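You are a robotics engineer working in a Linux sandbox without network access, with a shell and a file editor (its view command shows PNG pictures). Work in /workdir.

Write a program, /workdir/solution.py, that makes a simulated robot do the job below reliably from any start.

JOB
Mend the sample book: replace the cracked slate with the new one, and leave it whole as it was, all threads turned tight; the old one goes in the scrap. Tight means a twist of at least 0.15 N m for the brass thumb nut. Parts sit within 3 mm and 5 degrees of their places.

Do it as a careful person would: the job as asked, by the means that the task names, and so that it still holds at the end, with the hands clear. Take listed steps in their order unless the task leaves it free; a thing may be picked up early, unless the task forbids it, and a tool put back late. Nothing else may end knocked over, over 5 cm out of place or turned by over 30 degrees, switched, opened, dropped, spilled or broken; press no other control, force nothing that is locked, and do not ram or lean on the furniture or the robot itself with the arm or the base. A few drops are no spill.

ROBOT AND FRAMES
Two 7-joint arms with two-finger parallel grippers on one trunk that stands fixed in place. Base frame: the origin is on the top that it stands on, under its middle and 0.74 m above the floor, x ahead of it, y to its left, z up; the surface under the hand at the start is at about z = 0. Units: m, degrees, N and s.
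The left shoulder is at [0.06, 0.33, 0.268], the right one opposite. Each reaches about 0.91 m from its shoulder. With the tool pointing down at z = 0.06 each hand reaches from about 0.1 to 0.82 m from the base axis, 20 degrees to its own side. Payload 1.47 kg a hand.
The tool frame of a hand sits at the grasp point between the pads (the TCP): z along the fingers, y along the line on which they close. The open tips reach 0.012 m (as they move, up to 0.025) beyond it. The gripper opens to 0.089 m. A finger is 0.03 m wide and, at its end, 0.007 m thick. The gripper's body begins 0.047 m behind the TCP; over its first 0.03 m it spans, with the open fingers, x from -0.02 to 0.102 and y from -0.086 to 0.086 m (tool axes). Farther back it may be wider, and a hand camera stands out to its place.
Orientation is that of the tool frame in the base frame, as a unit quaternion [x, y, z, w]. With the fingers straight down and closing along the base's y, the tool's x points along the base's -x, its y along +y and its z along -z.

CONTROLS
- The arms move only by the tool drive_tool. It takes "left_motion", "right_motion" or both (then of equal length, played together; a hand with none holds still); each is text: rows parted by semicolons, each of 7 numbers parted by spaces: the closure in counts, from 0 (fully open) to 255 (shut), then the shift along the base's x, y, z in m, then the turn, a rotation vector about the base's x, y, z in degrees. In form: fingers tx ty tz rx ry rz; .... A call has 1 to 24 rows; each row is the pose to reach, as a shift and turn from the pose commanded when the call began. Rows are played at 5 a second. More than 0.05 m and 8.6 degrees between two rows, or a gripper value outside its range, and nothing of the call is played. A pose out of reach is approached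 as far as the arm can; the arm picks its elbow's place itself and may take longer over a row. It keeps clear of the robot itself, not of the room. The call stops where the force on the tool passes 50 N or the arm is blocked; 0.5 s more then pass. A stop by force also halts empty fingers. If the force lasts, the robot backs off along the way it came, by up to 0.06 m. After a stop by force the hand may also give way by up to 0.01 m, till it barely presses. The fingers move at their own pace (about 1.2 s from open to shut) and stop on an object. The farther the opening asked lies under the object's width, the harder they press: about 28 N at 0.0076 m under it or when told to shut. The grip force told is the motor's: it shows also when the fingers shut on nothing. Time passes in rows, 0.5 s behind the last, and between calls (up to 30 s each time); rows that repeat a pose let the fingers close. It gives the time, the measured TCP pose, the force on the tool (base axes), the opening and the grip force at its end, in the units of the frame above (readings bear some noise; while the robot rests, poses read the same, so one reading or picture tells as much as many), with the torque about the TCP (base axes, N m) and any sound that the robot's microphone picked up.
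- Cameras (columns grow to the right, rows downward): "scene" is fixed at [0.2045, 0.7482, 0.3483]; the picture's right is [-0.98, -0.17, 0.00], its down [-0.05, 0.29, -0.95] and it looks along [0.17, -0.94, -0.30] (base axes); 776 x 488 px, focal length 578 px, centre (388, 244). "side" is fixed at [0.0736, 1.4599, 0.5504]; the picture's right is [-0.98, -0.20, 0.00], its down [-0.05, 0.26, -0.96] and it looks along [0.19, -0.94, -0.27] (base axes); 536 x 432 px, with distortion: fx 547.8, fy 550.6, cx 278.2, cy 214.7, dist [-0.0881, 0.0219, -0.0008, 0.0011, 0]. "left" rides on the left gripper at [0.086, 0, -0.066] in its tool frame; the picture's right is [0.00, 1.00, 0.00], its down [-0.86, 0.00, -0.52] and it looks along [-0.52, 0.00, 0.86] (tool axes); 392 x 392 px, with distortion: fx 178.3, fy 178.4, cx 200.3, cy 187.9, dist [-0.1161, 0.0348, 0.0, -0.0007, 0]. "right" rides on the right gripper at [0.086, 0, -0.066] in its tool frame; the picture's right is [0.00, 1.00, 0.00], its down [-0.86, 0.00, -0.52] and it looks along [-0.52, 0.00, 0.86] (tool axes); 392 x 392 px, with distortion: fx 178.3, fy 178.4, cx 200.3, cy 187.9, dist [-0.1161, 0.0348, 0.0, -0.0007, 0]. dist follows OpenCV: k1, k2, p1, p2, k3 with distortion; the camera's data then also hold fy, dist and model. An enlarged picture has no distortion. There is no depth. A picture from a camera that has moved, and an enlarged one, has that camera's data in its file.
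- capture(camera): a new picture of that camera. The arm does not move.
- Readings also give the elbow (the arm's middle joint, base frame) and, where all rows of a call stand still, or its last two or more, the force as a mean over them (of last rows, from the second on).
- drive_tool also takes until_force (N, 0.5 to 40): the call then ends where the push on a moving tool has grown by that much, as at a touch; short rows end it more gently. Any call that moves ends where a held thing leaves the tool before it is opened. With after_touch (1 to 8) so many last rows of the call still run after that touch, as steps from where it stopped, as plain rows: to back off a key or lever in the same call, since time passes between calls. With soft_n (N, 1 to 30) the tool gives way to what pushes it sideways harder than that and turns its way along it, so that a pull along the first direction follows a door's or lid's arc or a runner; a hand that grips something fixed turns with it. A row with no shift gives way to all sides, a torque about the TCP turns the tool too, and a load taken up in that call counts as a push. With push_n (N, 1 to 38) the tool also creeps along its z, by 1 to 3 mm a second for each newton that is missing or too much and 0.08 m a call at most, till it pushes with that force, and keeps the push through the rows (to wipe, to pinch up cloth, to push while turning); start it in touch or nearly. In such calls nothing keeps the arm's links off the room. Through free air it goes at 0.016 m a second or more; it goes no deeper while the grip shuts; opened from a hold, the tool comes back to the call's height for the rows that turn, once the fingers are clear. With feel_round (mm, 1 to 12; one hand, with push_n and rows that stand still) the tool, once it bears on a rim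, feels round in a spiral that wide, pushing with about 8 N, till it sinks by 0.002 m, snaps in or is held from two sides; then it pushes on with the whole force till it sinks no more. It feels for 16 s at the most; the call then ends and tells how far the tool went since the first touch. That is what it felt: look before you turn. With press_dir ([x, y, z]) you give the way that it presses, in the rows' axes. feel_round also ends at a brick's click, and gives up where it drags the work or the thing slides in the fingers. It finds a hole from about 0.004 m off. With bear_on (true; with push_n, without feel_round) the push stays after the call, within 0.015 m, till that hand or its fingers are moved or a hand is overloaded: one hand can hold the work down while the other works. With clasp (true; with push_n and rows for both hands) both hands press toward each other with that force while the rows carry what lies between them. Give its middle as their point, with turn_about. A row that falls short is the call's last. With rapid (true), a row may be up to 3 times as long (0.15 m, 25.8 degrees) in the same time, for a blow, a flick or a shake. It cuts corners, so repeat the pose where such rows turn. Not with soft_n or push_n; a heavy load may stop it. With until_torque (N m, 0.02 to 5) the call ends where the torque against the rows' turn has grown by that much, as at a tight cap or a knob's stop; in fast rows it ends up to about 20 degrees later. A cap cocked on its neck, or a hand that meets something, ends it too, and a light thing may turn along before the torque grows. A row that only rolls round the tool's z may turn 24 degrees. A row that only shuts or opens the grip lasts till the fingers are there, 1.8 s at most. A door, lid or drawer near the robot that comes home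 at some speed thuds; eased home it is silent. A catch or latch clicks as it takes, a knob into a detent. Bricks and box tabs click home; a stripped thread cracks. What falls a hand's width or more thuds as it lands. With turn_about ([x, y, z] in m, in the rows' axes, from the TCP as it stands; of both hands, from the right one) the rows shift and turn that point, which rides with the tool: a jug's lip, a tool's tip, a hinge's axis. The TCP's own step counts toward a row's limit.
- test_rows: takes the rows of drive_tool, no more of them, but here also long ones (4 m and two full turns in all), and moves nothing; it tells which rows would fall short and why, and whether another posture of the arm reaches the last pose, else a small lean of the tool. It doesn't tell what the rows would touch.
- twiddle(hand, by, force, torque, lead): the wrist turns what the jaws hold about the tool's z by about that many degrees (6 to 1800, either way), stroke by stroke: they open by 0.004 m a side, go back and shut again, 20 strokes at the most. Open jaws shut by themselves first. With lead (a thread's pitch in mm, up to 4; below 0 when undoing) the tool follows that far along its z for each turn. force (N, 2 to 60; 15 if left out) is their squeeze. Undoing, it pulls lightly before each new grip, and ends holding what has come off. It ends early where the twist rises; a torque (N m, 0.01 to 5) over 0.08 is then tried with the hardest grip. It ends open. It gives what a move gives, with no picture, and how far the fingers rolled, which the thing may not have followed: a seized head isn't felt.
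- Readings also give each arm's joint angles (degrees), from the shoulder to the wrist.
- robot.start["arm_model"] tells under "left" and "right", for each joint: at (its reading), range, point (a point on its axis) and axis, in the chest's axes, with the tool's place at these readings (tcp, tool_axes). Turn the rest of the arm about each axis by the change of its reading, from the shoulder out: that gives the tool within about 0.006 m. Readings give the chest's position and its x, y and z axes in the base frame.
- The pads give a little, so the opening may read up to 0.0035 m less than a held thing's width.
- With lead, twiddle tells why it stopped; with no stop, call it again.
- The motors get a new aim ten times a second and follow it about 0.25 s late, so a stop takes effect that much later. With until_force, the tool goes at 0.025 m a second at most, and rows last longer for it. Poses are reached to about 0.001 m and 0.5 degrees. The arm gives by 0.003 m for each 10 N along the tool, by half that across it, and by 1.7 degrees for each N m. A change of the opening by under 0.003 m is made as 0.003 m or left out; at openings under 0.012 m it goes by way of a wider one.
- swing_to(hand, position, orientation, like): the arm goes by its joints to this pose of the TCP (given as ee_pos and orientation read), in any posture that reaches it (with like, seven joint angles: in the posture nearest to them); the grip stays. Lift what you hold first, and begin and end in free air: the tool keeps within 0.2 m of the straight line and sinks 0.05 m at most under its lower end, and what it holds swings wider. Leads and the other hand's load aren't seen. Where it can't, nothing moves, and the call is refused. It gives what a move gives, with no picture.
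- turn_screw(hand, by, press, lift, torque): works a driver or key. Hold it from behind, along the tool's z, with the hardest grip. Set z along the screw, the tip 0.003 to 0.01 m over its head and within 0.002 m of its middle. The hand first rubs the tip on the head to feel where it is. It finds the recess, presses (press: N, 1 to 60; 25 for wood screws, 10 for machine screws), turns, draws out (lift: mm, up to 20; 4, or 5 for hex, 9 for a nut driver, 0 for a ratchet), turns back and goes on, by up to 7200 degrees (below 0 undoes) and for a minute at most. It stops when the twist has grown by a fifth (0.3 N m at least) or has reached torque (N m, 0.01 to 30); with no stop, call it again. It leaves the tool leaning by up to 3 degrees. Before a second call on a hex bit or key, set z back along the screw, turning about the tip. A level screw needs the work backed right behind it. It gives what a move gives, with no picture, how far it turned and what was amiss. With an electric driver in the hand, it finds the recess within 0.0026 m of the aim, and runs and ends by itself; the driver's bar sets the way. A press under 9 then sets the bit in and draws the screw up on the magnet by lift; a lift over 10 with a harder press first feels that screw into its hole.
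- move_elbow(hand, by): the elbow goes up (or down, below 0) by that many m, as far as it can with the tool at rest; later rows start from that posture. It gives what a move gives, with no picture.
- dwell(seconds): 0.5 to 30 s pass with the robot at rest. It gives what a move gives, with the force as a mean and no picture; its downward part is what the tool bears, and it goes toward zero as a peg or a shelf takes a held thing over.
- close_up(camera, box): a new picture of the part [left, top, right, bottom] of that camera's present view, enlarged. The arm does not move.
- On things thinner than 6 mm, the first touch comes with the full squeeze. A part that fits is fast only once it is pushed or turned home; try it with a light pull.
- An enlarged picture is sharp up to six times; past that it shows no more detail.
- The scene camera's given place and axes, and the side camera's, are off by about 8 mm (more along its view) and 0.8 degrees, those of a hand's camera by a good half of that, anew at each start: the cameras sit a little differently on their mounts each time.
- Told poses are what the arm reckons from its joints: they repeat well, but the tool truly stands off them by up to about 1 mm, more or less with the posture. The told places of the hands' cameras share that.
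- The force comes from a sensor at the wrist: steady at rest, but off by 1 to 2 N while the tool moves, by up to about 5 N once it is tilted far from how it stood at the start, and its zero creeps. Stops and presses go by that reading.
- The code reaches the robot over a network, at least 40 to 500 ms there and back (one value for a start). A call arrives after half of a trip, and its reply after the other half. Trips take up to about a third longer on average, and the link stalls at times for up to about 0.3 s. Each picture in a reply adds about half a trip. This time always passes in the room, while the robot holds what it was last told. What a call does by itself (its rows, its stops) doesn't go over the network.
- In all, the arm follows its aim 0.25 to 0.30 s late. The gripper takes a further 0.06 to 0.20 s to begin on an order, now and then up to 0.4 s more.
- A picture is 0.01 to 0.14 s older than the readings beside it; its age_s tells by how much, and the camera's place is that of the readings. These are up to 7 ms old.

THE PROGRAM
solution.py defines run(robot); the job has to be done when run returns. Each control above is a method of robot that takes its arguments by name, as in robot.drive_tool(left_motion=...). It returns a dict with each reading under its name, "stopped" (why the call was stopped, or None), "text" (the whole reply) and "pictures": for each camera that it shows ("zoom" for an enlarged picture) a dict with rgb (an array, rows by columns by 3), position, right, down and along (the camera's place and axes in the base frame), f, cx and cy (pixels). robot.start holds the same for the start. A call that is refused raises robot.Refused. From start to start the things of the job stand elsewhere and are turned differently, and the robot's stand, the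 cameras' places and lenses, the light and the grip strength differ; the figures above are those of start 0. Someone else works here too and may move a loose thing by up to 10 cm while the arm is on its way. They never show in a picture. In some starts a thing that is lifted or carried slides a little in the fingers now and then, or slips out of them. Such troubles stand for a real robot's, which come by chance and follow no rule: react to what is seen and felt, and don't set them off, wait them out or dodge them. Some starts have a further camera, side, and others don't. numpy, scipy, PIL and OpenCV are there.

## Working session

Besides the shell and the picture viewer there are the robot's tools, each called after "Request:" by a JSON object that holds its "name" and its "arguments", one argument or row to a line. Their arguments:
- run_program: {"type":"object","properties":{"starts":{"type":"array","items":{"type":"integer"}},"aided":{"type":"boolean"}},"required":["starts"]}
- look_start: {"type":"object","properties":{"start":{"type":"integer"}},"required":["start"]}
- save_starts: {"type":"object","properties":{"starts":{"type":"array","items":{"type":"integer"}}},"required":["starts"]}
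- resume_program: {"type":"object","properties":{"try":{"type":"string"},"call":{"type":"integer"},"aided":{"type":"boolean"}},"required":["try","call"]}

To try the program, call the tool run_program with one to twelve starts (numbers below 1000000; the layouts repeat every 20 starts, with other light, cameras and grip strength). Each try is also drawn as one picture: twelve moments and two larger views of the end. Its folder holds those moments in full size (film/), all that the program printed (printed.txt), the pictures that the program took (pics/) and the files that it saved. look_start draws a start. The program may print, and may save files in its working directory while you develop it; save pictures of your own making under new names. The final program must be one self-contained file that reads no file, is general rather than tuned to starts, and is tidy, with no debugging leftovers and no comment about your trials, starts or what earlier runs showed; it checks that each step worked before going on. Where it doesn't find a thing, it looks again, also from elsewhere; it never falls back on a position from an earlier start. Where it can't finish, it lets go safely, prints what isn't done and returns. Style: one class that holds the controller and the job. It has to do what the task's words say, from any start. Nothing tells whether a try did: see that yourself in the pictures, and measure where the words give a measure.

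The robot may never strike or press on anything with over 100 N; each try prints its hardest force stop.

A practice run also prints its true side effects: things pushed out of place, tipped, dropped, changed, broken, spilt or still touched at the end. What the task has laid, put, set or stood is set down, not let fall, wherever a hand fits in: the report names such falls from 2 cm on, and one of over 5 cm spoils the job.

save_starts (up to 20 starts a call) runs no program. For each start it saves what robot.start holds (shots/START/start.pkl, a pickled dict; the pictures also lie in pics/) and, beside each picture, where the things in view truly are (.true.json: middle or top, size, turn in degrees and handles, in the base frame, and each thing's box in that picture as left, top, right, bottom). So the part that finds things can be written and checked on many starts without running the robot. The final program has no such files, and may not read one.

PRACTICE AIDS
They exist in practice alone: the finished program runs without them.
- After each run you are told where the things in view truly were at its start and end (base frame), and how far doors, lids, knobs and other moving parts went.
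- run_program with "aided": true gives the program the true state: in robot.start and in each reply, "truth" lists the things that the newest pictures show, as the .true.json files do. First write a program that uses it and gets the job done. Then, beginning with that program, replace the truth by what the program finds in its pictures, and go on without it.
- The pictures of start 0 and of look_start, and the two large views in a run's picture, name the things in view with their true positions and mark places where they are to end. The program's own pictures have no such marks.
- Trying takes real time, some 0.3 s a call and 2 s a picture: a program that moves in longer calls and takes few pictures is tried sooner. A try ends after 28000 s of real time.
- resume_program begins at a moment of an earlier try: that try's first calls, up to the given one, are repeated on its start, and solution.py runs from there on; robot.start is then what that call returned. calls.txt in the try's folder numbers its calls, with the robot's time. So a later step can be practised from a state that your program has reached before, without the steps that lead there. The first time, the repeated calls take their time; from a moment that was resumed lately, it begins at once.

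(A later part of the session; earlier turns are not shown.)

```bash
cd /workdir && ls && cat mk.sh && cat devtail.py && cat off.py && cat ed.py && cat lg.sh
```

```text
cam.py
devtail.py
e.py
ed.py
kin.py
lg.sh
lib0.py
main.py
main_v1.py
mk.sh
mont.py
off.py
pics
runs
shots
solution.py
start0
t1.py
t2.py
t3.py
t4.py
t5.py
t6.py
t7.py
t8.py
tools_ls.py
v
x1.py
#!/bin/bash
# mk.sh [run call experimentfile]
cd /workdir; cat main.py devtail.py > solution.py
if [ -n "$1" ]; then echo "STATE='$(awk -v n=$2 '$1==n{s=$2} END{print s}' runs/$1/states.txt)'" >> solution.py; cat $3 >> solution.py; fi
python3 -c "import ast;ast.parse(open('solution.py').read())"


import pickle, traceback, sys, zlib, base64
class Dev(BookMender):
    NAMES={'cover':'sample book cover','new slate':'new slate','scrap tray':'scrap tray','thumb nut':'brass thumb nut','cracked slate':'cracked slate'}
    OWN=('f','g','n','k','T','robot','reading')
    def __init__(s,robot,state=None):
        s.f=open('log.txt','w'); s.g=open('states.txt','w'); s.n=0; s.k=0; s.T={}
        if state:
            s.robot=robot; s.n,d=pickle.loads(zlib.decompress(base64.b64decode(state))); s.__dict__.update(d)
            s.reading=robot.start if 'right_ee_pos' in robot.start else d['last']
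        else: super().__init__(robot)
        s.keep(robot.start)
    def dump(s):
        d={k:v for k,v in s.__dict__.items() if k not in s.OWN}
        d['lens']={h:{**p,'rgb':np.zeros_like(p['rgb'])} for h,p in s.lens.items()}
        d['last']={k:v for k,v in s.reading.items() if k not in('pictures','truth','text')}
        print(s.n,base64.b64encode(zlib.compress(pickle.dumps((s.n,d)),9)).decode(),file=s.g,flush=True); s.log('   state',s.n)
    def keep(s,r):
        for t in r.get('truth',[]): s.T[t['name']]=t
    def log(s,*a): print(*a,file=s.f,flush=True)
    def P(s,p):
        if p is None: return None
        return '(%.1f %.1f %.1f y%.2f t%.2f,%.2f)'%(*(p[:3,3]*1000),s.yaw(p),math.degrees(p[2,0]),math.degrees(p[2,1]))
    def call(s,control,**a):
        s.n+=1
        try: r=super().call(control,**a)
        except Exception as e:
            s.log(s.n,control,'REFUSED',e); raise
        s.keep(r); h=s.hand
        if 'right_ee_pos' in r:
            ex={k:(v[:160] if isinstance(v,str) else v) for k,v in r.items() if not k.startswith(('left_','right_','chest','truth','text','pictures','time_s','right joints','left joints')) and v is not None}
            fr=sys._getframe(1); st=[]
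            while fr and len(st)<2:
                n=fr.f_code.co_name
                if n not in('play','move','call','wrapped'): st.append(n)
                fr=fr.f_back
            s.log(s.n,'%.0fs'%r['time_s'],'<'.join(st),h[0],s.P(s.tool()),'F',s.force().round(1).tolist(),'M',r[h+'_moment'],'w%.1f'%(1000*s.width()),'q',[round(x) for x in r[h+'_joint angles']],ex or '')
            if 'left the tool' in r['text']: s.log('   TEXT',r['text'][:400].replace('\n',' | '),'...',r['text'][-300:].replace('\n',' | '))
        return r
    def fit(s,view,thing,guess,**k):
        p=super().fit(view,thing,guess,**k); s.k+=1
        t=s.T.get(s.NAMES.get(thing.name,'oak sample'))
        s.log('   fit',s.k,thing.name,s.P(p),'guess',s.P(guess),('truth %s %s %s'%(t['centre'],t['yaw'],t['tilt'])) if t else '')
        im=np.uint8(view.rgb[...,::-1]*(0.6+0.4*s.clear_for(view,thing)[...,None])).copy(); q=guess if p is None else p
        for x in s.project(view,s.carry(q,s.edges(view,thing.shape,q)[0])): cv2.circle(im,tuple(int(round(np.clip(y,-99,999)*16)) for y in x),10,(0,0,255) if p is None else (0,255,0),-1,cv2.LINE_AA,4)
        if s.k<150: cv2.imwrite('fit%03d.jpg'%s.k,im,[cv2.IMWRITE_JPEG_QUALITY,80])
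        return p
    def locate(s,*a,**k):
        s.dump(); return super().locate(*a,**k)
    def locate_past_load(s,*a,**k):
        s.dump(); return super().locate_past_load(*a,**k)
    def calibrate(s):
        super().calibrate(); e=s.mount_error[s.hand]; s.log('   mount',(e[:3,3]*1000).round(1),Rotation.from_matrix(e[:3,:3]).as_rotvec(degrees=True).round(2),s.P(s.cover.pose))
    def inspect_load(s):
        ok=super().inspect_load(); s.log('   in hand',ok,s.P(FINGERS_DOWN@s.in_hand)); return ok
    def probe(s,goal,top,bottom):
        s.log('   probe',s.P(goal),'%.1f..%.1f'%(top*1e3,bottom*1e3)); r=super().probe(goal,top,bottom); s.log('   ->%.1f'%(r[1]*1e3),r[2]); return r
    def recover(s):
        s.log('   TROUBLE',sys.exc_info()[1]); return super().recover()
    def free_spot(s,thing):
        p=super().free_spot(thing); im=np.dstack([s.free*255,(~s.tall)*255,(~s.taken(thing))*255]).astype(np.uint8)
        i=((p[:2,3]-(MAP_X[0],MAP_Y[0]))/CELL).astype(int); cv2.circle(im,(int(i[1]),int(i[0])),3,(0,0,255),-1); cv2.imwrite('map%03d.png'%s.n,im[::-1,::-1]); return p
STATE=None
def run(robot):
    d=Dev(robot,STATE)
    try: experiment(d) if STATE else d.run()
    except Exception: traceback.print_exc(file=sys.stdout)
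    print('calls',d.n,'time',d.reading['time_s'])
import sys,pickle,json,glob,time,zlib,base64,numpy as np,cv2,types
import main,cam
from main import *
np.set_printoptions(precision=4,suppress=True,linewidth=200)
def load(run,n):
    line=[l for l in open(f'runs/{run}/states.txt') if int(l.split()[0])<=n][-1]
    _,d=pickle.loads(zlib.decompress(base64.b64decode(line.split()[1])))
    m=BookMender.__new__(BookMender); m.__dict__.update(d); m.reading=dict(d['last']); return m
def view(m,base,width=None):
    p=cam.load(base); b=m.bracket['right'] if isinstance(m.bracket,dict) else m.bracket
    T=m.told_pose(p)@np.linalg.inv(b)
    m.reading['right_ee_pos']=T[:3,3]; m.reading['right_orientation']=Rotation.from_matrix(T[:3,:3]).as_quat()
    if width: m.reading['right_grip_width']=width
    return m.read_picture(p)
def draw(m,v,thing,pose,k=2):
    im=cv2.resize(np.uint8(v.rgb[...,::-1]*(0.6+0.4*m.clear_for(v,thing)[...,None])),None,fx=k,fy=k,interpolation=cv2.INTER_CUBIC)
    if pose is not None:
        mk_=m.trace(v,thing,pose,0.002)
        for p in mk_.seen: cv2.circle(im,tuple(int(round((x*k+.5*(k-1))*16)) for x in p),20,(0,255,0),-1,cv2.LINE_AA,4)
        for p in m.project(v,m.carry(pose,m.edges(v,thing.shape,pose)[0])): cv2.circle(im,tuple(int(round((x*k+.5*(k-1))*16)) for x in p),10,(0,0,255),-1,cv2.LINE_AA,4)
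    return im
def show(m,p): return None if p is None else (np.round(p[:3,3]*1000,1).tolist(),round(m.yaw(p),2),round(m.tilt(p),2))
def sub(old,new,f='main.py',n=1):
    s=open(f).read()
    assert s.count(old)==n,(s.count(old),old)
    open(f,'w').write(s.replace(old,new))
def method(name,new,f='main.py'):
    import re
    s=open(f).read()
    m=re.search(r'(    @staticmethod\n)?    def '+name+r'\(.*?(?=\n    (def |@static|# ---)|\n\ndef )',s,re.S)
    assert m,name
    open(f,'w').write(s[:m.start()]+new.strip('\n')+'\n'+s[m.end():] if new.strip() else s[:m.start()]+s[m.end()+1:])
#!/bin/bash
# lg.sh run from to
awk -v a=$2 -v b=$3 '/^[0-9]/{n=$1} n>=a && n<=b' runs/$1/log.txt | sed -E 's/ q \[[^]]*\]//; s/ guess \([^)]*\)//; s/, /,/g' | cut -c1-${4:-190}
```

```bash
cd /workdir && sed -n 1,480p main.py
```

```text
"""Mend the sample book: change its cracked slate for the new one.

The thumb nut is undone, the samples above the cracked slate are laid aside, the cracked slate
goes in the scrap tray, and the book is built up again round the new slate and screwed tight.
The right arm does the work. Things are found with its hand camera; the last millimetres are
felt with its wrist sensor. Lengths are in m, angles in degrees, poses are 4 x 4 matrices in
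the base frame. The pose of a thing is that of the middle of its top face.
"""
import itertools
import math
from types import SimpleNamespace

import cv2
import numpy as np
from scipy.optimize import least_squares, minimize
from scipy.spatial.transform import Rotation

# The parts. A plate's x axis points from its hole for the post to its hole for the pin.
SIZE = {'plate': (0.17, 0.05, 0.01), 'nut': (0.0294, 0.0294, 0.014), 'tray': (0.23, 0.115, 0.026)}
BACK_SIZE = (0.2, 0.08, 0.016)
LABEL_SIZE, LABEL_CENTRE = (0.07, 0.024), (0.008, 0.0, 0.0007)
POST_X, POST_WIDTH, POST_TOP, POST_SHOULDER = -0.06, 0.008, 0.078, 0.063
PIN_X, PIN_WIDTH, PIN_TOP = 0.06, 0.004, 0.0648
COVER_TOP, NUT_TOP = 0.066, 0.08
TRAY_FLOOR, TRAY_WALL = 0.004, 0.005
THREAD_PITCH, THREAD_LENGTH = 0.00125, 0.008
SNUG_TORQUE, TIGHT_TORQUE = 0.15, 0.28

# Colours as ln(red / green), ln(blue / green) and ln(green), less those of the table.
BLUE = np.array([-0.37, 0.63, -0.55])
SLATE = np.array([-0.105, 0.24, -0.55])
RED = np.array([1.0, 0.12, -0.9])
BRASS = np.array([0.13, -0.55, -0.15])
PAPER = np.array([-0.05, 0.16, 0.15])

# The hand.
FINGERS_DOWN = np.diag([1.0, -1.0, -1.0, 1.0])
FULL_OPENING = 0.0888
GRIP_HEIGHT = {'plate': 0.0145, 'nut': 0.0135}
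OPENING = {'plate': 0.066, 'nut': 0.044}
CARRY_HEIGHT, HOVER_HEIGHT, SWING_HEIGHT = 0.115, 0.14, 0.33
SIDE_STIFFNESS = 6700.0

# The arm's stances: the wrist plain (0) or, for work near the shoulder, flipped to either side.
REACH = {0: (0.222, 0.68), 1: (0.14, 0.32), -1: (0.14, 0.32)}
WRIST_RANGE = {0: (-135.0, 135.0), 1: (0.0, 115.0), -1: (-115.0, 0.0)}
STROKE = {0: (-75.0, 75.0), 1: (5.0, 88.0), -1: (-88.0, -5.0)}
CAMERA_OFFSET, CAMERA_KEEP_OUT = 0.086, 0.165

# The map of the table: its cell, and the x and y of its cells.
CELL = 0.005
MAP_X, MAP_Y = np.arange(0.0, 0.75, CELL), np.arange(-0.85, 0.5, CELL)


class BookMender:
    """The controller of the robot and the steps of the job."""

    def __init__(self, robot):
        self.robot = robot
        self.reading = robot.start
        self.shoulder = np.add(robot.start['chest position'], robot.start['arm_model']['right']['point'][0])[:2]
        self.aim, self.closure, self.stance = self.tool(), 0, None
        self.lens = robot.start['pictures']['right']
        self.bracket = np.linalg.inv(self.tool()) @ self.told_pose(self.lens)
        self.mount_error, self.table_colour = np.eye(4), None
        self.held, self.in_hand, self.misses = None, None, 0
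        self.free = np.zeros((len(MAP_X), len(MAP_Y)), bool)
        self.tall = ~self.free
        self.top = self.thing('cover', 'plate', BLUE)
        self.new_slate = self.thing('new slate', 'plate', SLATE)
        self.cracked_slate = None
        self.tray = self.thing('scrap tray', 'tray', RED)
        self.nut = self.thing('thumb nut', 'nut', BRASS)
        self.things = [self.top, self.new_slate, self.tray, self.nut]
        self.to_do = ['the book is not opened', 'the cracked slate is not in the scrap',
                      'the new slate is not in the book', 'the book is not closed', 'the nut is not tight']

    # ------------------------------------------------------------------ geometry

    @staticmethod
    def thing(name, shape, colour, pose=None):
        return SimpleNamespace(name=name, shape=shape, colour=colour, pose=pose)

    @staticmethod
    def frame(position, yaw=0.0):
        pose = np.eye(4)
        pose[:3, :3] = Rotation.from_euler('z', yaw, degrees=True).as_matrix()
        pose[:3, 3] = position
        return pose

    @staticmethod
    def nudge(change):
        """The pose made of a shift and a rotation vector in radians."""
        pose = np.eye(4)
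        pose[:3, :3] = Rotation.from_rotvec(change[3:6]).as_matrix()
        pose[:3, 3] = change[:3]
        return pose

    @staticmethod
    def shifted(pose, x=0.0, y=0.0, z=0.0):
        moved = pose.copy()
        moved[:3, 3] += (x, y, z)
        return moved

    @staticmethod
    def carry(pose, points):
        return np.asarray(points, float) @ pose[:3, :3].T + pose[:3, 3]

    @staticmethod
    def wrap(angle):
        return (angle + 180.0) % 360.0 - 180.0

    @staticmethod
    def yaw(pose):
        return math.degrees(math.atan2(pose[1, 0], pose[0, 0]))

    @staticmethod
    def tilt(pose):
        return math.degrees(math.acos(min(1.0, abs(pose[2, 2]))))

    @staticmethod
    def turn(start, end):
        return Rotation.from_matrix(end[:3, :3] @ start[:3, :3].T).as_rotvec(degrees=True)

    @staticmethod
    def gap(one, other, axes=3):
        return float(np.linalg.norm(one[:axes, 3] - other[:axes, 3]))

    @staticmethod
    def corners(length, width, z=0.0):
        return np.array([(x * length / 2, y * width / 2, z) for x, y in ((1, 1), (-1, 1), (-1, -1), (1, -1))])

    def vertices(self, shape):
        length, width, depth = SIZE[shape]
        if shape == 'nut':
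            return np.array([(length / 2 * math.cos(angle), length / 2 * math.sin(angle), z)
                             for z in (0.0, -depth) for angle in np.radians(range(0, 360, 30))])
        return np.vstack([self.corners(length, width, z) for z in (0.0, -depth)])

    def at_height(self, pose, z):
        return self.shifted(pose, z=z - pose[2, 3])

    def level(self, pose, z=None):
        return self.frame((pose[0, 3], pose[1, 3], pose[2, 3] if z is None else z), self.yaw(pose))

    def upright(self, xy, z, yaw):
        """The tool pose with the fingers straight down and the camera's side toward yaw."""
        return self.frame((xy[0], xy[1], z), yaw) @ FINGERS_DOWN

    def polar(self, xy):
        """Distance and azimuth of a point from the shoulder."""
        x, y = np.moveaxis(np.asarray(xy) - self.shoulder, -1, 0)
        return np.hypot(x, y), np.degrees(np.arctan2(y, x))

    def from_polar(self, distance, azimuth, z, wrist):
        """The upright tool pose there, the camera's side turned by wrist from pointing away from the shoulder."""
        way = np.array([math.cos(math.radians(azimuth)), math.sin(math.radians(azimuth))])
        return self.upright(self.shoulder + distance * way, z, azimuth + wrist)

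    def leeway(self, xy, yaw, stance):
        """How far an upright tool is within the arm's reach in a stance; below 0 if it is out of it."""
        distance, azimuth = self.polar(xy)
        (near, far), (least, most) = REACH[stance], WRIST_RANGE[stance]
        wrist = self.wrap(yaw - azimuth)
        camera = abs(distance + CAMERA_OFFSET * np.exp(1j * np.radians(wrist)))
        return np.min([distance - near, far - distance, camera - CAMERA_KEEP_OUT,
                       0.002 * (wrist - least), 0.002 * (most - wrist)], axis=0)

    def reaches(self, tool, stance, spare=0.0):
        return self.leeway(tool[:2, 3], self.yaw(tool), stance) >= spare

    # ------------------------------------------------------------------ motion

    def call(self, control, **arguments):
        reply = getattr(self.robot, control)(**arguments)
        if 'right_ee_pos' in reply:
            self.reading = reply
        return reply

    def tool(self):
        pose = self.frame(self.reading['right_ee_pos'])
        pose[:3, :3] = Rotation.from_quat(self.reading['right_orientation']).as_matrix()
        return pose

    def force(self):
        return np.array(self.reading.get('right_mean force', self.reading['right_wrist_force']))

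    def moment(self):
        return np.array(self.reading['right_moment'])

    def width(self):
        return self.reading['right_grip_width']

    def play(self, poses, guard=None, **options):
        """Drive the tool through the poses, one to a row. True if it met the guard's force or torque."""
        for first in range(0, len(poses), 24):
            chunk = poses[first:first + 24]
            rows = ['%d %.5f %.5f %.5f %.3f %.3f %.3f'
                    % (self.closure, *(pose[:3, 3] - self.aim[:3, 3]), *self.turn(self.aim, pose)) for pose in chunk]
            reply = self.call('drive_tool', right_motion=';'.join(rows), **(guard or {}), **options)
            short = any('out of reach' in key for key in reply)
            self.aim = self.tool() if reply['stopped'] or short or options else chunk[-1]
            self.check_hold()
            if short and (self.gap(self.aim, chunk[-1]) > 0.002 or abs(self.turn(self.aim, chunk[-1])).max() > 2):
                raise RuntimeError('the arm fell short of its aim')
            if reply['stopped']:
                if guard is None or 'left the tool' in reply['stopped']:
                    raise RuntimeError('the arm ' + reply['stopped'])
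                return True
        return False

    def holds(self, thing):
        return abs(self.width() - SIZE[thing.shape][1]) < 0.006

    def check_hold(self):
        if self.held is not None and not self.holds(self.held):
            lost, self.held = self.held, None
            lost.pose = self.level(self.tool() @ self.in_hand, SIZE[lost.shape][2])
            raise RuntimeError('the %s left the fingers' % lost.name)

    def line(self, goal, step, turn_step):
        """The poses, no farther apart than these steps, of the straight way to goal."""
        shift, turn = goal[:3, 3] - self.aim[:3, 3], self.turn(self.aim, goal)
        count = max(1, math.ceil(np.linalg.norm(shift) / step), math.ceil(np.linalg.norm(turn) / turn_step))
        poses = []
        for share in np.arange(1, count + 1) / count:
            pose = self.shifted(self.aim, *(share * shift))
            pose[:3, :3] = Rotation.from_rotvec(share * turn, degrees=True).as_matrix() @ self.aim[:3, :3]
            poses.append(pose)
        return poses

    def move(self, goal, step=0.02, turn_step=6.0, rest=0, **guard):
        """Move the tool in a straight line and stay there for some rows. True if it met the guard."""
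        return self.play(self.line(goal, step, turn_step) + [goal] * rest, guard or None)

    def set_opening(self, opening):
        closure = int(round(255 * (1 - opening / FULL_OPENING)))
        if closure != self.closure:
            self.closure = closure
            self.play([self.aim])

    def rise(self, height=HOVER_HEIGHT):
        if self.aim[2, 3] < height - 0.002:
            self.move(self.at_height(self.aim, height), step=0.03)

    def route(self, start, end):
        """A way with one bend at most: clear of the shoulder and of tall things, and with a load over bare table."""
        bends = np.stack(np.meshgrid(MAP_X[::6], MAP_Y[::6]), -1).reshape(-1, 2)
        bends = np.vstack([(start + end) / 2, bends])
        share = np.linspace(0, 1, 16)[:, None, None]
        (near, far), cost = REACH[self.stance], 0.0
        toll = 1 + 30 * np.maximum(0, 0.13 - self.clearance(self.tall))
        if self.held is not None:
            toll += 40 * np.maximum(0, 0.02 + 0.35 * SIZE[self.held.shape][0] - self.clearance(self.taken(self.held)))
        for fixed in (start, end):
            points = fixed + share * (bends - fixed)
            distance = self.polar(points)[0]
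            beyond = np.maximum(0, np.maximum(near + 0.005 - distance, distance - far))
            cost = cost + np.linalg.norm(bends - fixed, axis=1) * (self.on_map(toll, points) + 1000 * beyond).mean(0)
        return np.array([start, bends[np.argmin(cost)], end])

    def travel(self, goal):
        """Rise clear of the work and go over the table to a pose that is clear of it too."""
        self.rise(min(HOVER_HEIGHT, goal[2, 3]))
        start = self.aim
        if self.gap(start, goal) < 0.0015 and np.linalg.norm(self.turn(start, goal)) < 1.0:
            return
        ends = (start, goal)
        way = self.route(start[:2, 3], goal[:2, 3])
        lengths = np.cumsum([0.0, *np.linalg.norm(np.diff(way, axis=0), axis=1) + 1e-9])
        wrists = [self.wrap(self.yaw(pose) - self.polar(pose[:2, 3])[1]) for pose in ends]
        leans = [Rotation.from_matrix((self.upright((0, 0), 0, self.yaw(pose)).T @ pose)[:3, :3]).as_rotvec()
                 for pose in ends]

        def between(share):
            xy = np.array([np.interp(share * lengths[-1], lengths, way[:, axis]) for axis in (0, 1)])
            z, wrist, lean = ((1 - share) * a + share * b for a, b in ((start[2, 3], goal[2, 3]), wrists, leans))
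            return self.from_polar(*self.polar(xy), z, wrist) @ self.nudge(np.r_[0, 0, 0, lean])

        for count in range(2, 200, 2):
            time = np.linspace(0, 1, count + 1)
            poses = [between(share) for share in (time + time ** 2 * (3 - 2 * time)) / 2]
            if all(self.gap(a, b) < 0.04 and np.linalg.norm(self.turn(a, b)) < 8.0
                   for a, b in zip(poses, poses[1:])):
                break
        self.play(poses[1:] + [goal])

    def swing(self, hand, goal, like):
        reply = self.call('swing_to', hand=hand, position=goal[:3, 3].tolist(), like=like,
                          orientation=Rotation.from_matrix(goal[:3, :3]).as_quat().tolist())
        self.aim = self.tool()
        if reply['stopped']:
            raise RuntimeError('the swing was stopped: ' + reply['stopped'])

    def take_stance(self, stance):
        """Change the wrist's stance, with the hand empty and high over the table."""
        def station(stance, z):
            return self.from_polar(0.2 if stance else 0.3, -20.0, z, 50.0 * stance)

        if stance == self.stance:
            return
        if stance and self.stance:
            self.take_stance(0)
        like = [-20 - 30 * stance, -25, 20 * stance, 130, -168 * stance, -75 if stance else 80, 113 * stance]
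        for height in (SWING_HEIGHT, SWING_HEIGHT - 0.05, SWING_HEIGHT + 0.04):
            if self.stance is not None:
                self.travel(station(self.stance, height))
            try:
                self.swing('right', station(stance, height), like)
            except self.robot.Refused:
                continue
            self.stance = stance
            return
        raise RuntimeError('the wrist cannot change its stance')

    def make_ready(self):
        """Raise both hands, draw the left one in over its own base, and bring the right one over the table."""
        lifts = {hand: max(0.0, 0.38 - self.reading[hand + '_ee_pos'][2]) for hand in ('left', 'right')}
        self.call('drive_tool', **{hand + '_motion': ';'.join('0 0 0 %.4f 0 0 0' % z for z in np.linspace(0, lift, 10))
                                   for hand, lift in lifts.items()})
        self.swing('left', self.upright((0.257, 0.365), 0.52, 10.0), [-10, -35, 0, 110, 0, 100, 0])
        self.swing('right', self.lookouts()[0], [30, -35, 0, 110, 0, 100, 30])
        self.stance = 0

    # ------------------------------------------------------------------ pictures

    @staticmethod
    def told_pose(picture):
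        pose = np.eye(4)
        axes = np.column_stack([picture['right'], picture['down'], picture['along']])
        pose[:3, :3], pose[:3, 3] = Rotation.from_matrix(axes).as_matrix(), picture['position']
        return pose

    def camera(self, view):
        return view.told @ self.mount_error

    def project(self, view, points, camera=None):
        """The pixels that show the points."""
        camera = self.camera(view) if camera is None else camera
        x, y, z = np.moveaxis((points - camera[:3, 3]) @ camera[:3, :3], -1, 0)
        x, y = x / np.maximum(z, 0.002), y / np.maximum(z, 0.002)
        lens = view.lens
        if lens.get('dist') is not None:
            k1, k2, p1, p2, k3 = lens['dist']
            r2 = np.minimum(x * x + y * y, 4.0)
            gain = 1 + r2 * (k1 + r2 * (k2 + r2 * k3))
            x, y = (x * gain + 2 * p1 * x * y + p2 * (r2 + 2 * x * x),
                    y * gain + 2 * p2 * x * y + p1 * (r2 + 2 * y * y))
        return np.stack([lens['f'] * x + lens['cx'], lens.get('fy', lens['f']) * y + lens['cy']], -1) - 0.5

    @staticmethod
    def sample(image, pixels):
        """The image at a two-dimensional array of pixels; zero outside it."""
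        pixels = np.clip(pixels, -9, 9999).astype(np.float32)
        return cv2.remap(image, pixels[..., 0], pixels[..., 1], cv2.INTER_LINEAR)

    def look(self, pose=None, shape=None, margin=0.02):
        """A picture from the hand's camera; with a pose and a shape, enlarged round that thing."""
        if pose is None:
            return self.read_picture(self.call('capture', camera='right')['pictures']['right'])
        wide = SimpleNamespace(lens=self.lens, told=self.tool() @ self.bracket)
        length, width, _ = SIZE[shape]
        pixels = self.project(wide, self.carry(pose, self.corners(length + 2 * margin, width + 2 * margin)))
        limit = np.array(self.lens['rgb'].shape[1::-1])
        pixels = np.clip(pixels, 0, limit)
        side = np.clip(np.ptp(pixels, axis=0).max(), limit.min() / 6, limit.min())
        corner = np.clip((pixels.min(0) + pixels.max(0) - side) / 2, 0, limit - side)
        box = [int(edge) for edge in (*corner, *(corner + side))]
        return self.read_picture(self.call('close_up', camera='right', box=box)['pictures']['zoom'])

    def read_picture(self, picture):
        """A view: the picture, its colours against the table's, and the pixels that the hand leaves free."""
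        rgb = np.asarray(picture['rgb'], np.float32)
        view = SimpleNamespace(lens=picture, told=self.told_pose(picture), rgb=rgb)
        red, green, blue = cv2.split(np.log(cv2.GaussianBlur(rgb, (0, 0), 0.7) + 4))
        colours = np.dstack([red - green, blue - green, green])
        view.clear = self.uncovered(view, self.finger_hulls())
        if self.table_colour is None:
            pixels = self.project(view, self.map_points()[30:100, 70:210])
            seen = self.sample(colours, pixels)[self.sample(view.clear, pixels) > 0.99]
            self.table_colour = np.median(seen, axis=0)
        table = self.table_colour
        bare = (np.linalg.norm(colours[..., :2] - table[:2], axis=2) < 0.06) & (colours[..., 2] > table[2] - 0.8)
        view.colours = colours - np.float32([*table[:2], np.median(colours[bare, 2]) if bare.mean() > 0.05 else table[2]])
        return view

    @staticmethod
    def finger_reach(opening):
        """How far the tips stand beyond the TCP."""
        return 0.025 - 3.6 * (opening - 0.03) ** 2

    def finger_hulls(self):
        """Convex bodies that hold the fingers and the gripper's front, in the base frame."""
        inner, tip = self.width() / 2, self.finger_reach(self.width()) + 0.001
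        hulls = [[(x, y, z) for x in (-0.04, 0.036) for y in (-0.07, 0.07) for z in (-0.047, -0.05)]]
        for side in (-1, 1):
            pad = [(inner, tip), (inner + 0.008, tip), (inner, tip - 0.045), (inner + 0.016, tip - 0.045)]
            link = [(inner, tip - 0.045), (inner + 0.022, tip - 0.045), (inner * 0.6, -0.05), (inner + 0.03, -0.05)]
            hulls += [[(x, side * y, z) for x in (-0.015, 0.015) for y, z in part] for part in (pad, link)]
        return [self.carry(self.tool(), hull) for hull in hulls]

    def uncovered(self, view, hulls):
        mask = np.ones(view.rgb.shape[:2], np.float32)
        for hull in hulls:
            pixels = np.clip(self.project(view, hull), -3000, 3000).astype(np.int32)
            cv2.fillConvexPoly(mask, cv2.convexHull(pixels), 0.0)
        return mask

    def clear_for(self, view, thing):
        """The pixels in which neither the hand nor what it holds hides the thing."""
        if self.held is None or self.held is thing:
            return view.clear
        length, width, depth = SIZE[self.held.shape]
        box = np.vstack([self.corners(length + 0.008, width + 0.004, z) for z in (0.001, -depth)])
        return view.clear * self.uncovered(view, [self.carry(self.tool() @ self.in_hand, box)])

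    @staticmethod
    def likeness(colours, colour, spread):
        """From 0 to 1, how nearly the pixels are of this colour, in light or in shade."""
        hue = np.linalg.norm(colours[..., :2] - colour[:2], axis=-1) / spread
        shade = (colours[..., 2] - colour[2]) / (0.3 + 2 * spread)
        return (1 / (1 + hue ** 4 + shade ** 4)).astype(np.float32)

    def bare_table(self, view):
        return self.likeness(view.colours, np.array([0.0, 0.0, -0.15]), 0.1)

    def paper(self, view, darkest=-0.3):
        return self.likeness(view.colours, PAPER, 0.09) * (view.colours[..., 2] > darkest)

    def coloured_like(self, view, thing):
        if thing.colour is None:
            return 1 - np.maximum(self.paper(view), self.bare_table(view))
        spread = 0.3 if thing.shape == 'nut' else 0.06 + 0.25 * np.linalg.norm(thing.colour[:2])
        return self.likeness(view.colours, thing.colour, spread)

    # ------------------------------------------------------------------ finding things in a picture

    def stencils(self, shape, yaw, cell):
        """Weights, on a grid of this cell, for a thing's own colour and for the paper of its label."""
        length, width, _ = SIZE[shape]
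        half = math.ceil((math.hypot(length, width) / 2 + 0.014) / cell)
        x, y = np.mgrid[-half:half + 1, -half:half + 1] * cell
        cos, sin = math.cos(math.radians(yaw)), math.sin(math.radians(yaw))
        x, y = cos * x + sin * y, cos * y - sin * x
        outside = np.hypot(x, y) - length / 2 if shape == 'nut' else np.maximum(abs(x) - length / 2, abs(y) - width / 2)
        label = (abs(x - LABEL_CENTRE[0]) < LABEL_SIZE[0] / 2) & (abs(y) < LABEL_SIZE[1] / 2) & (shape == 'plate')
        body, ring = (outside < 0) & ~label, (outside > 0.002) & (outside < 0.012)
        own = body / body.sum() - ring / ring.sum()
        if shape != 'plate':
            return [np.float32(own)]
        return [np.float32(0.6 * own), np.float32(0.4 * (label / label.sum() - body / body.sum()))]

    def candidates(self, view, thing, centre, span, height, count=1):
        """The likeliest poses of a thing that lies level at this height within span of centre."""
        cell = 0.0015 if thing.shape == 'nut' else 0.002 if span < 0.1 else 0.003
        half = math.ceil((span + SIZE[thing.shape][0] / 2) / cell)
        grid = np.moveaxis(np.mgrid[-half:half + 1, -half:half + 1], 0, -1) * cell + centre
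        pixels = self.project(view, np.dstack([grid, np.full(grid.shape[:2], height)]))
        clear = self.clear_for(view, thing)
        layers = [self.sample(np.float32((layer - 0.5) * clear), pixels)
                  for layer in (self.coloured_like(view, thing), self.paper(view))]
        best, best_yaw = np.full(grid.shape[:2], -1.0), np.zeros(grid.shape[:2])
        for yaw in range(0, {'plate': 360, 'tray': 180, 'nut': 1}[thing.shape], 4):
            score = sum(cv2.filter2D(layer, -1, stencil, borderType=cv2.BORDER_CONSTANT)
                        for layer, stencil in zip(layers, self.stencils(thing.shape, yaw, cell)))
            best_yaw[score > best], best = yaw, np.maximum(best, score)
        best[np.linalg.norm(grid - centre, axis=2) > span] = -1
        poses = []
        while len(poses) < count and best.max() > 0.3:
            peak = np.unravel_index(np.argmax(best), best.shape)
            poses.append(self.frame((*grid[peak], height), best_yaw[peak]))
            best[np.linalg.norm(grid - grid[peak], axis=2) < 0.05] = -1
        return poses

    def label_poses(self, view):
        """The poses, however tilted, of plates whose labels could make the white quadrangles of an enlarged view."""
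        lens, poses = view.lens, []
        matrix = np.array([[lens['f'], 0, lens['cx'] - 0.5], [0, lens['f'], lens['cy'] - 0.5], [0, 0, 1]])
        for darkest in (-0.1, -0.4):
            mask = np.uint8(self.paper(view, darkest) * view.clear > 0.5)
```

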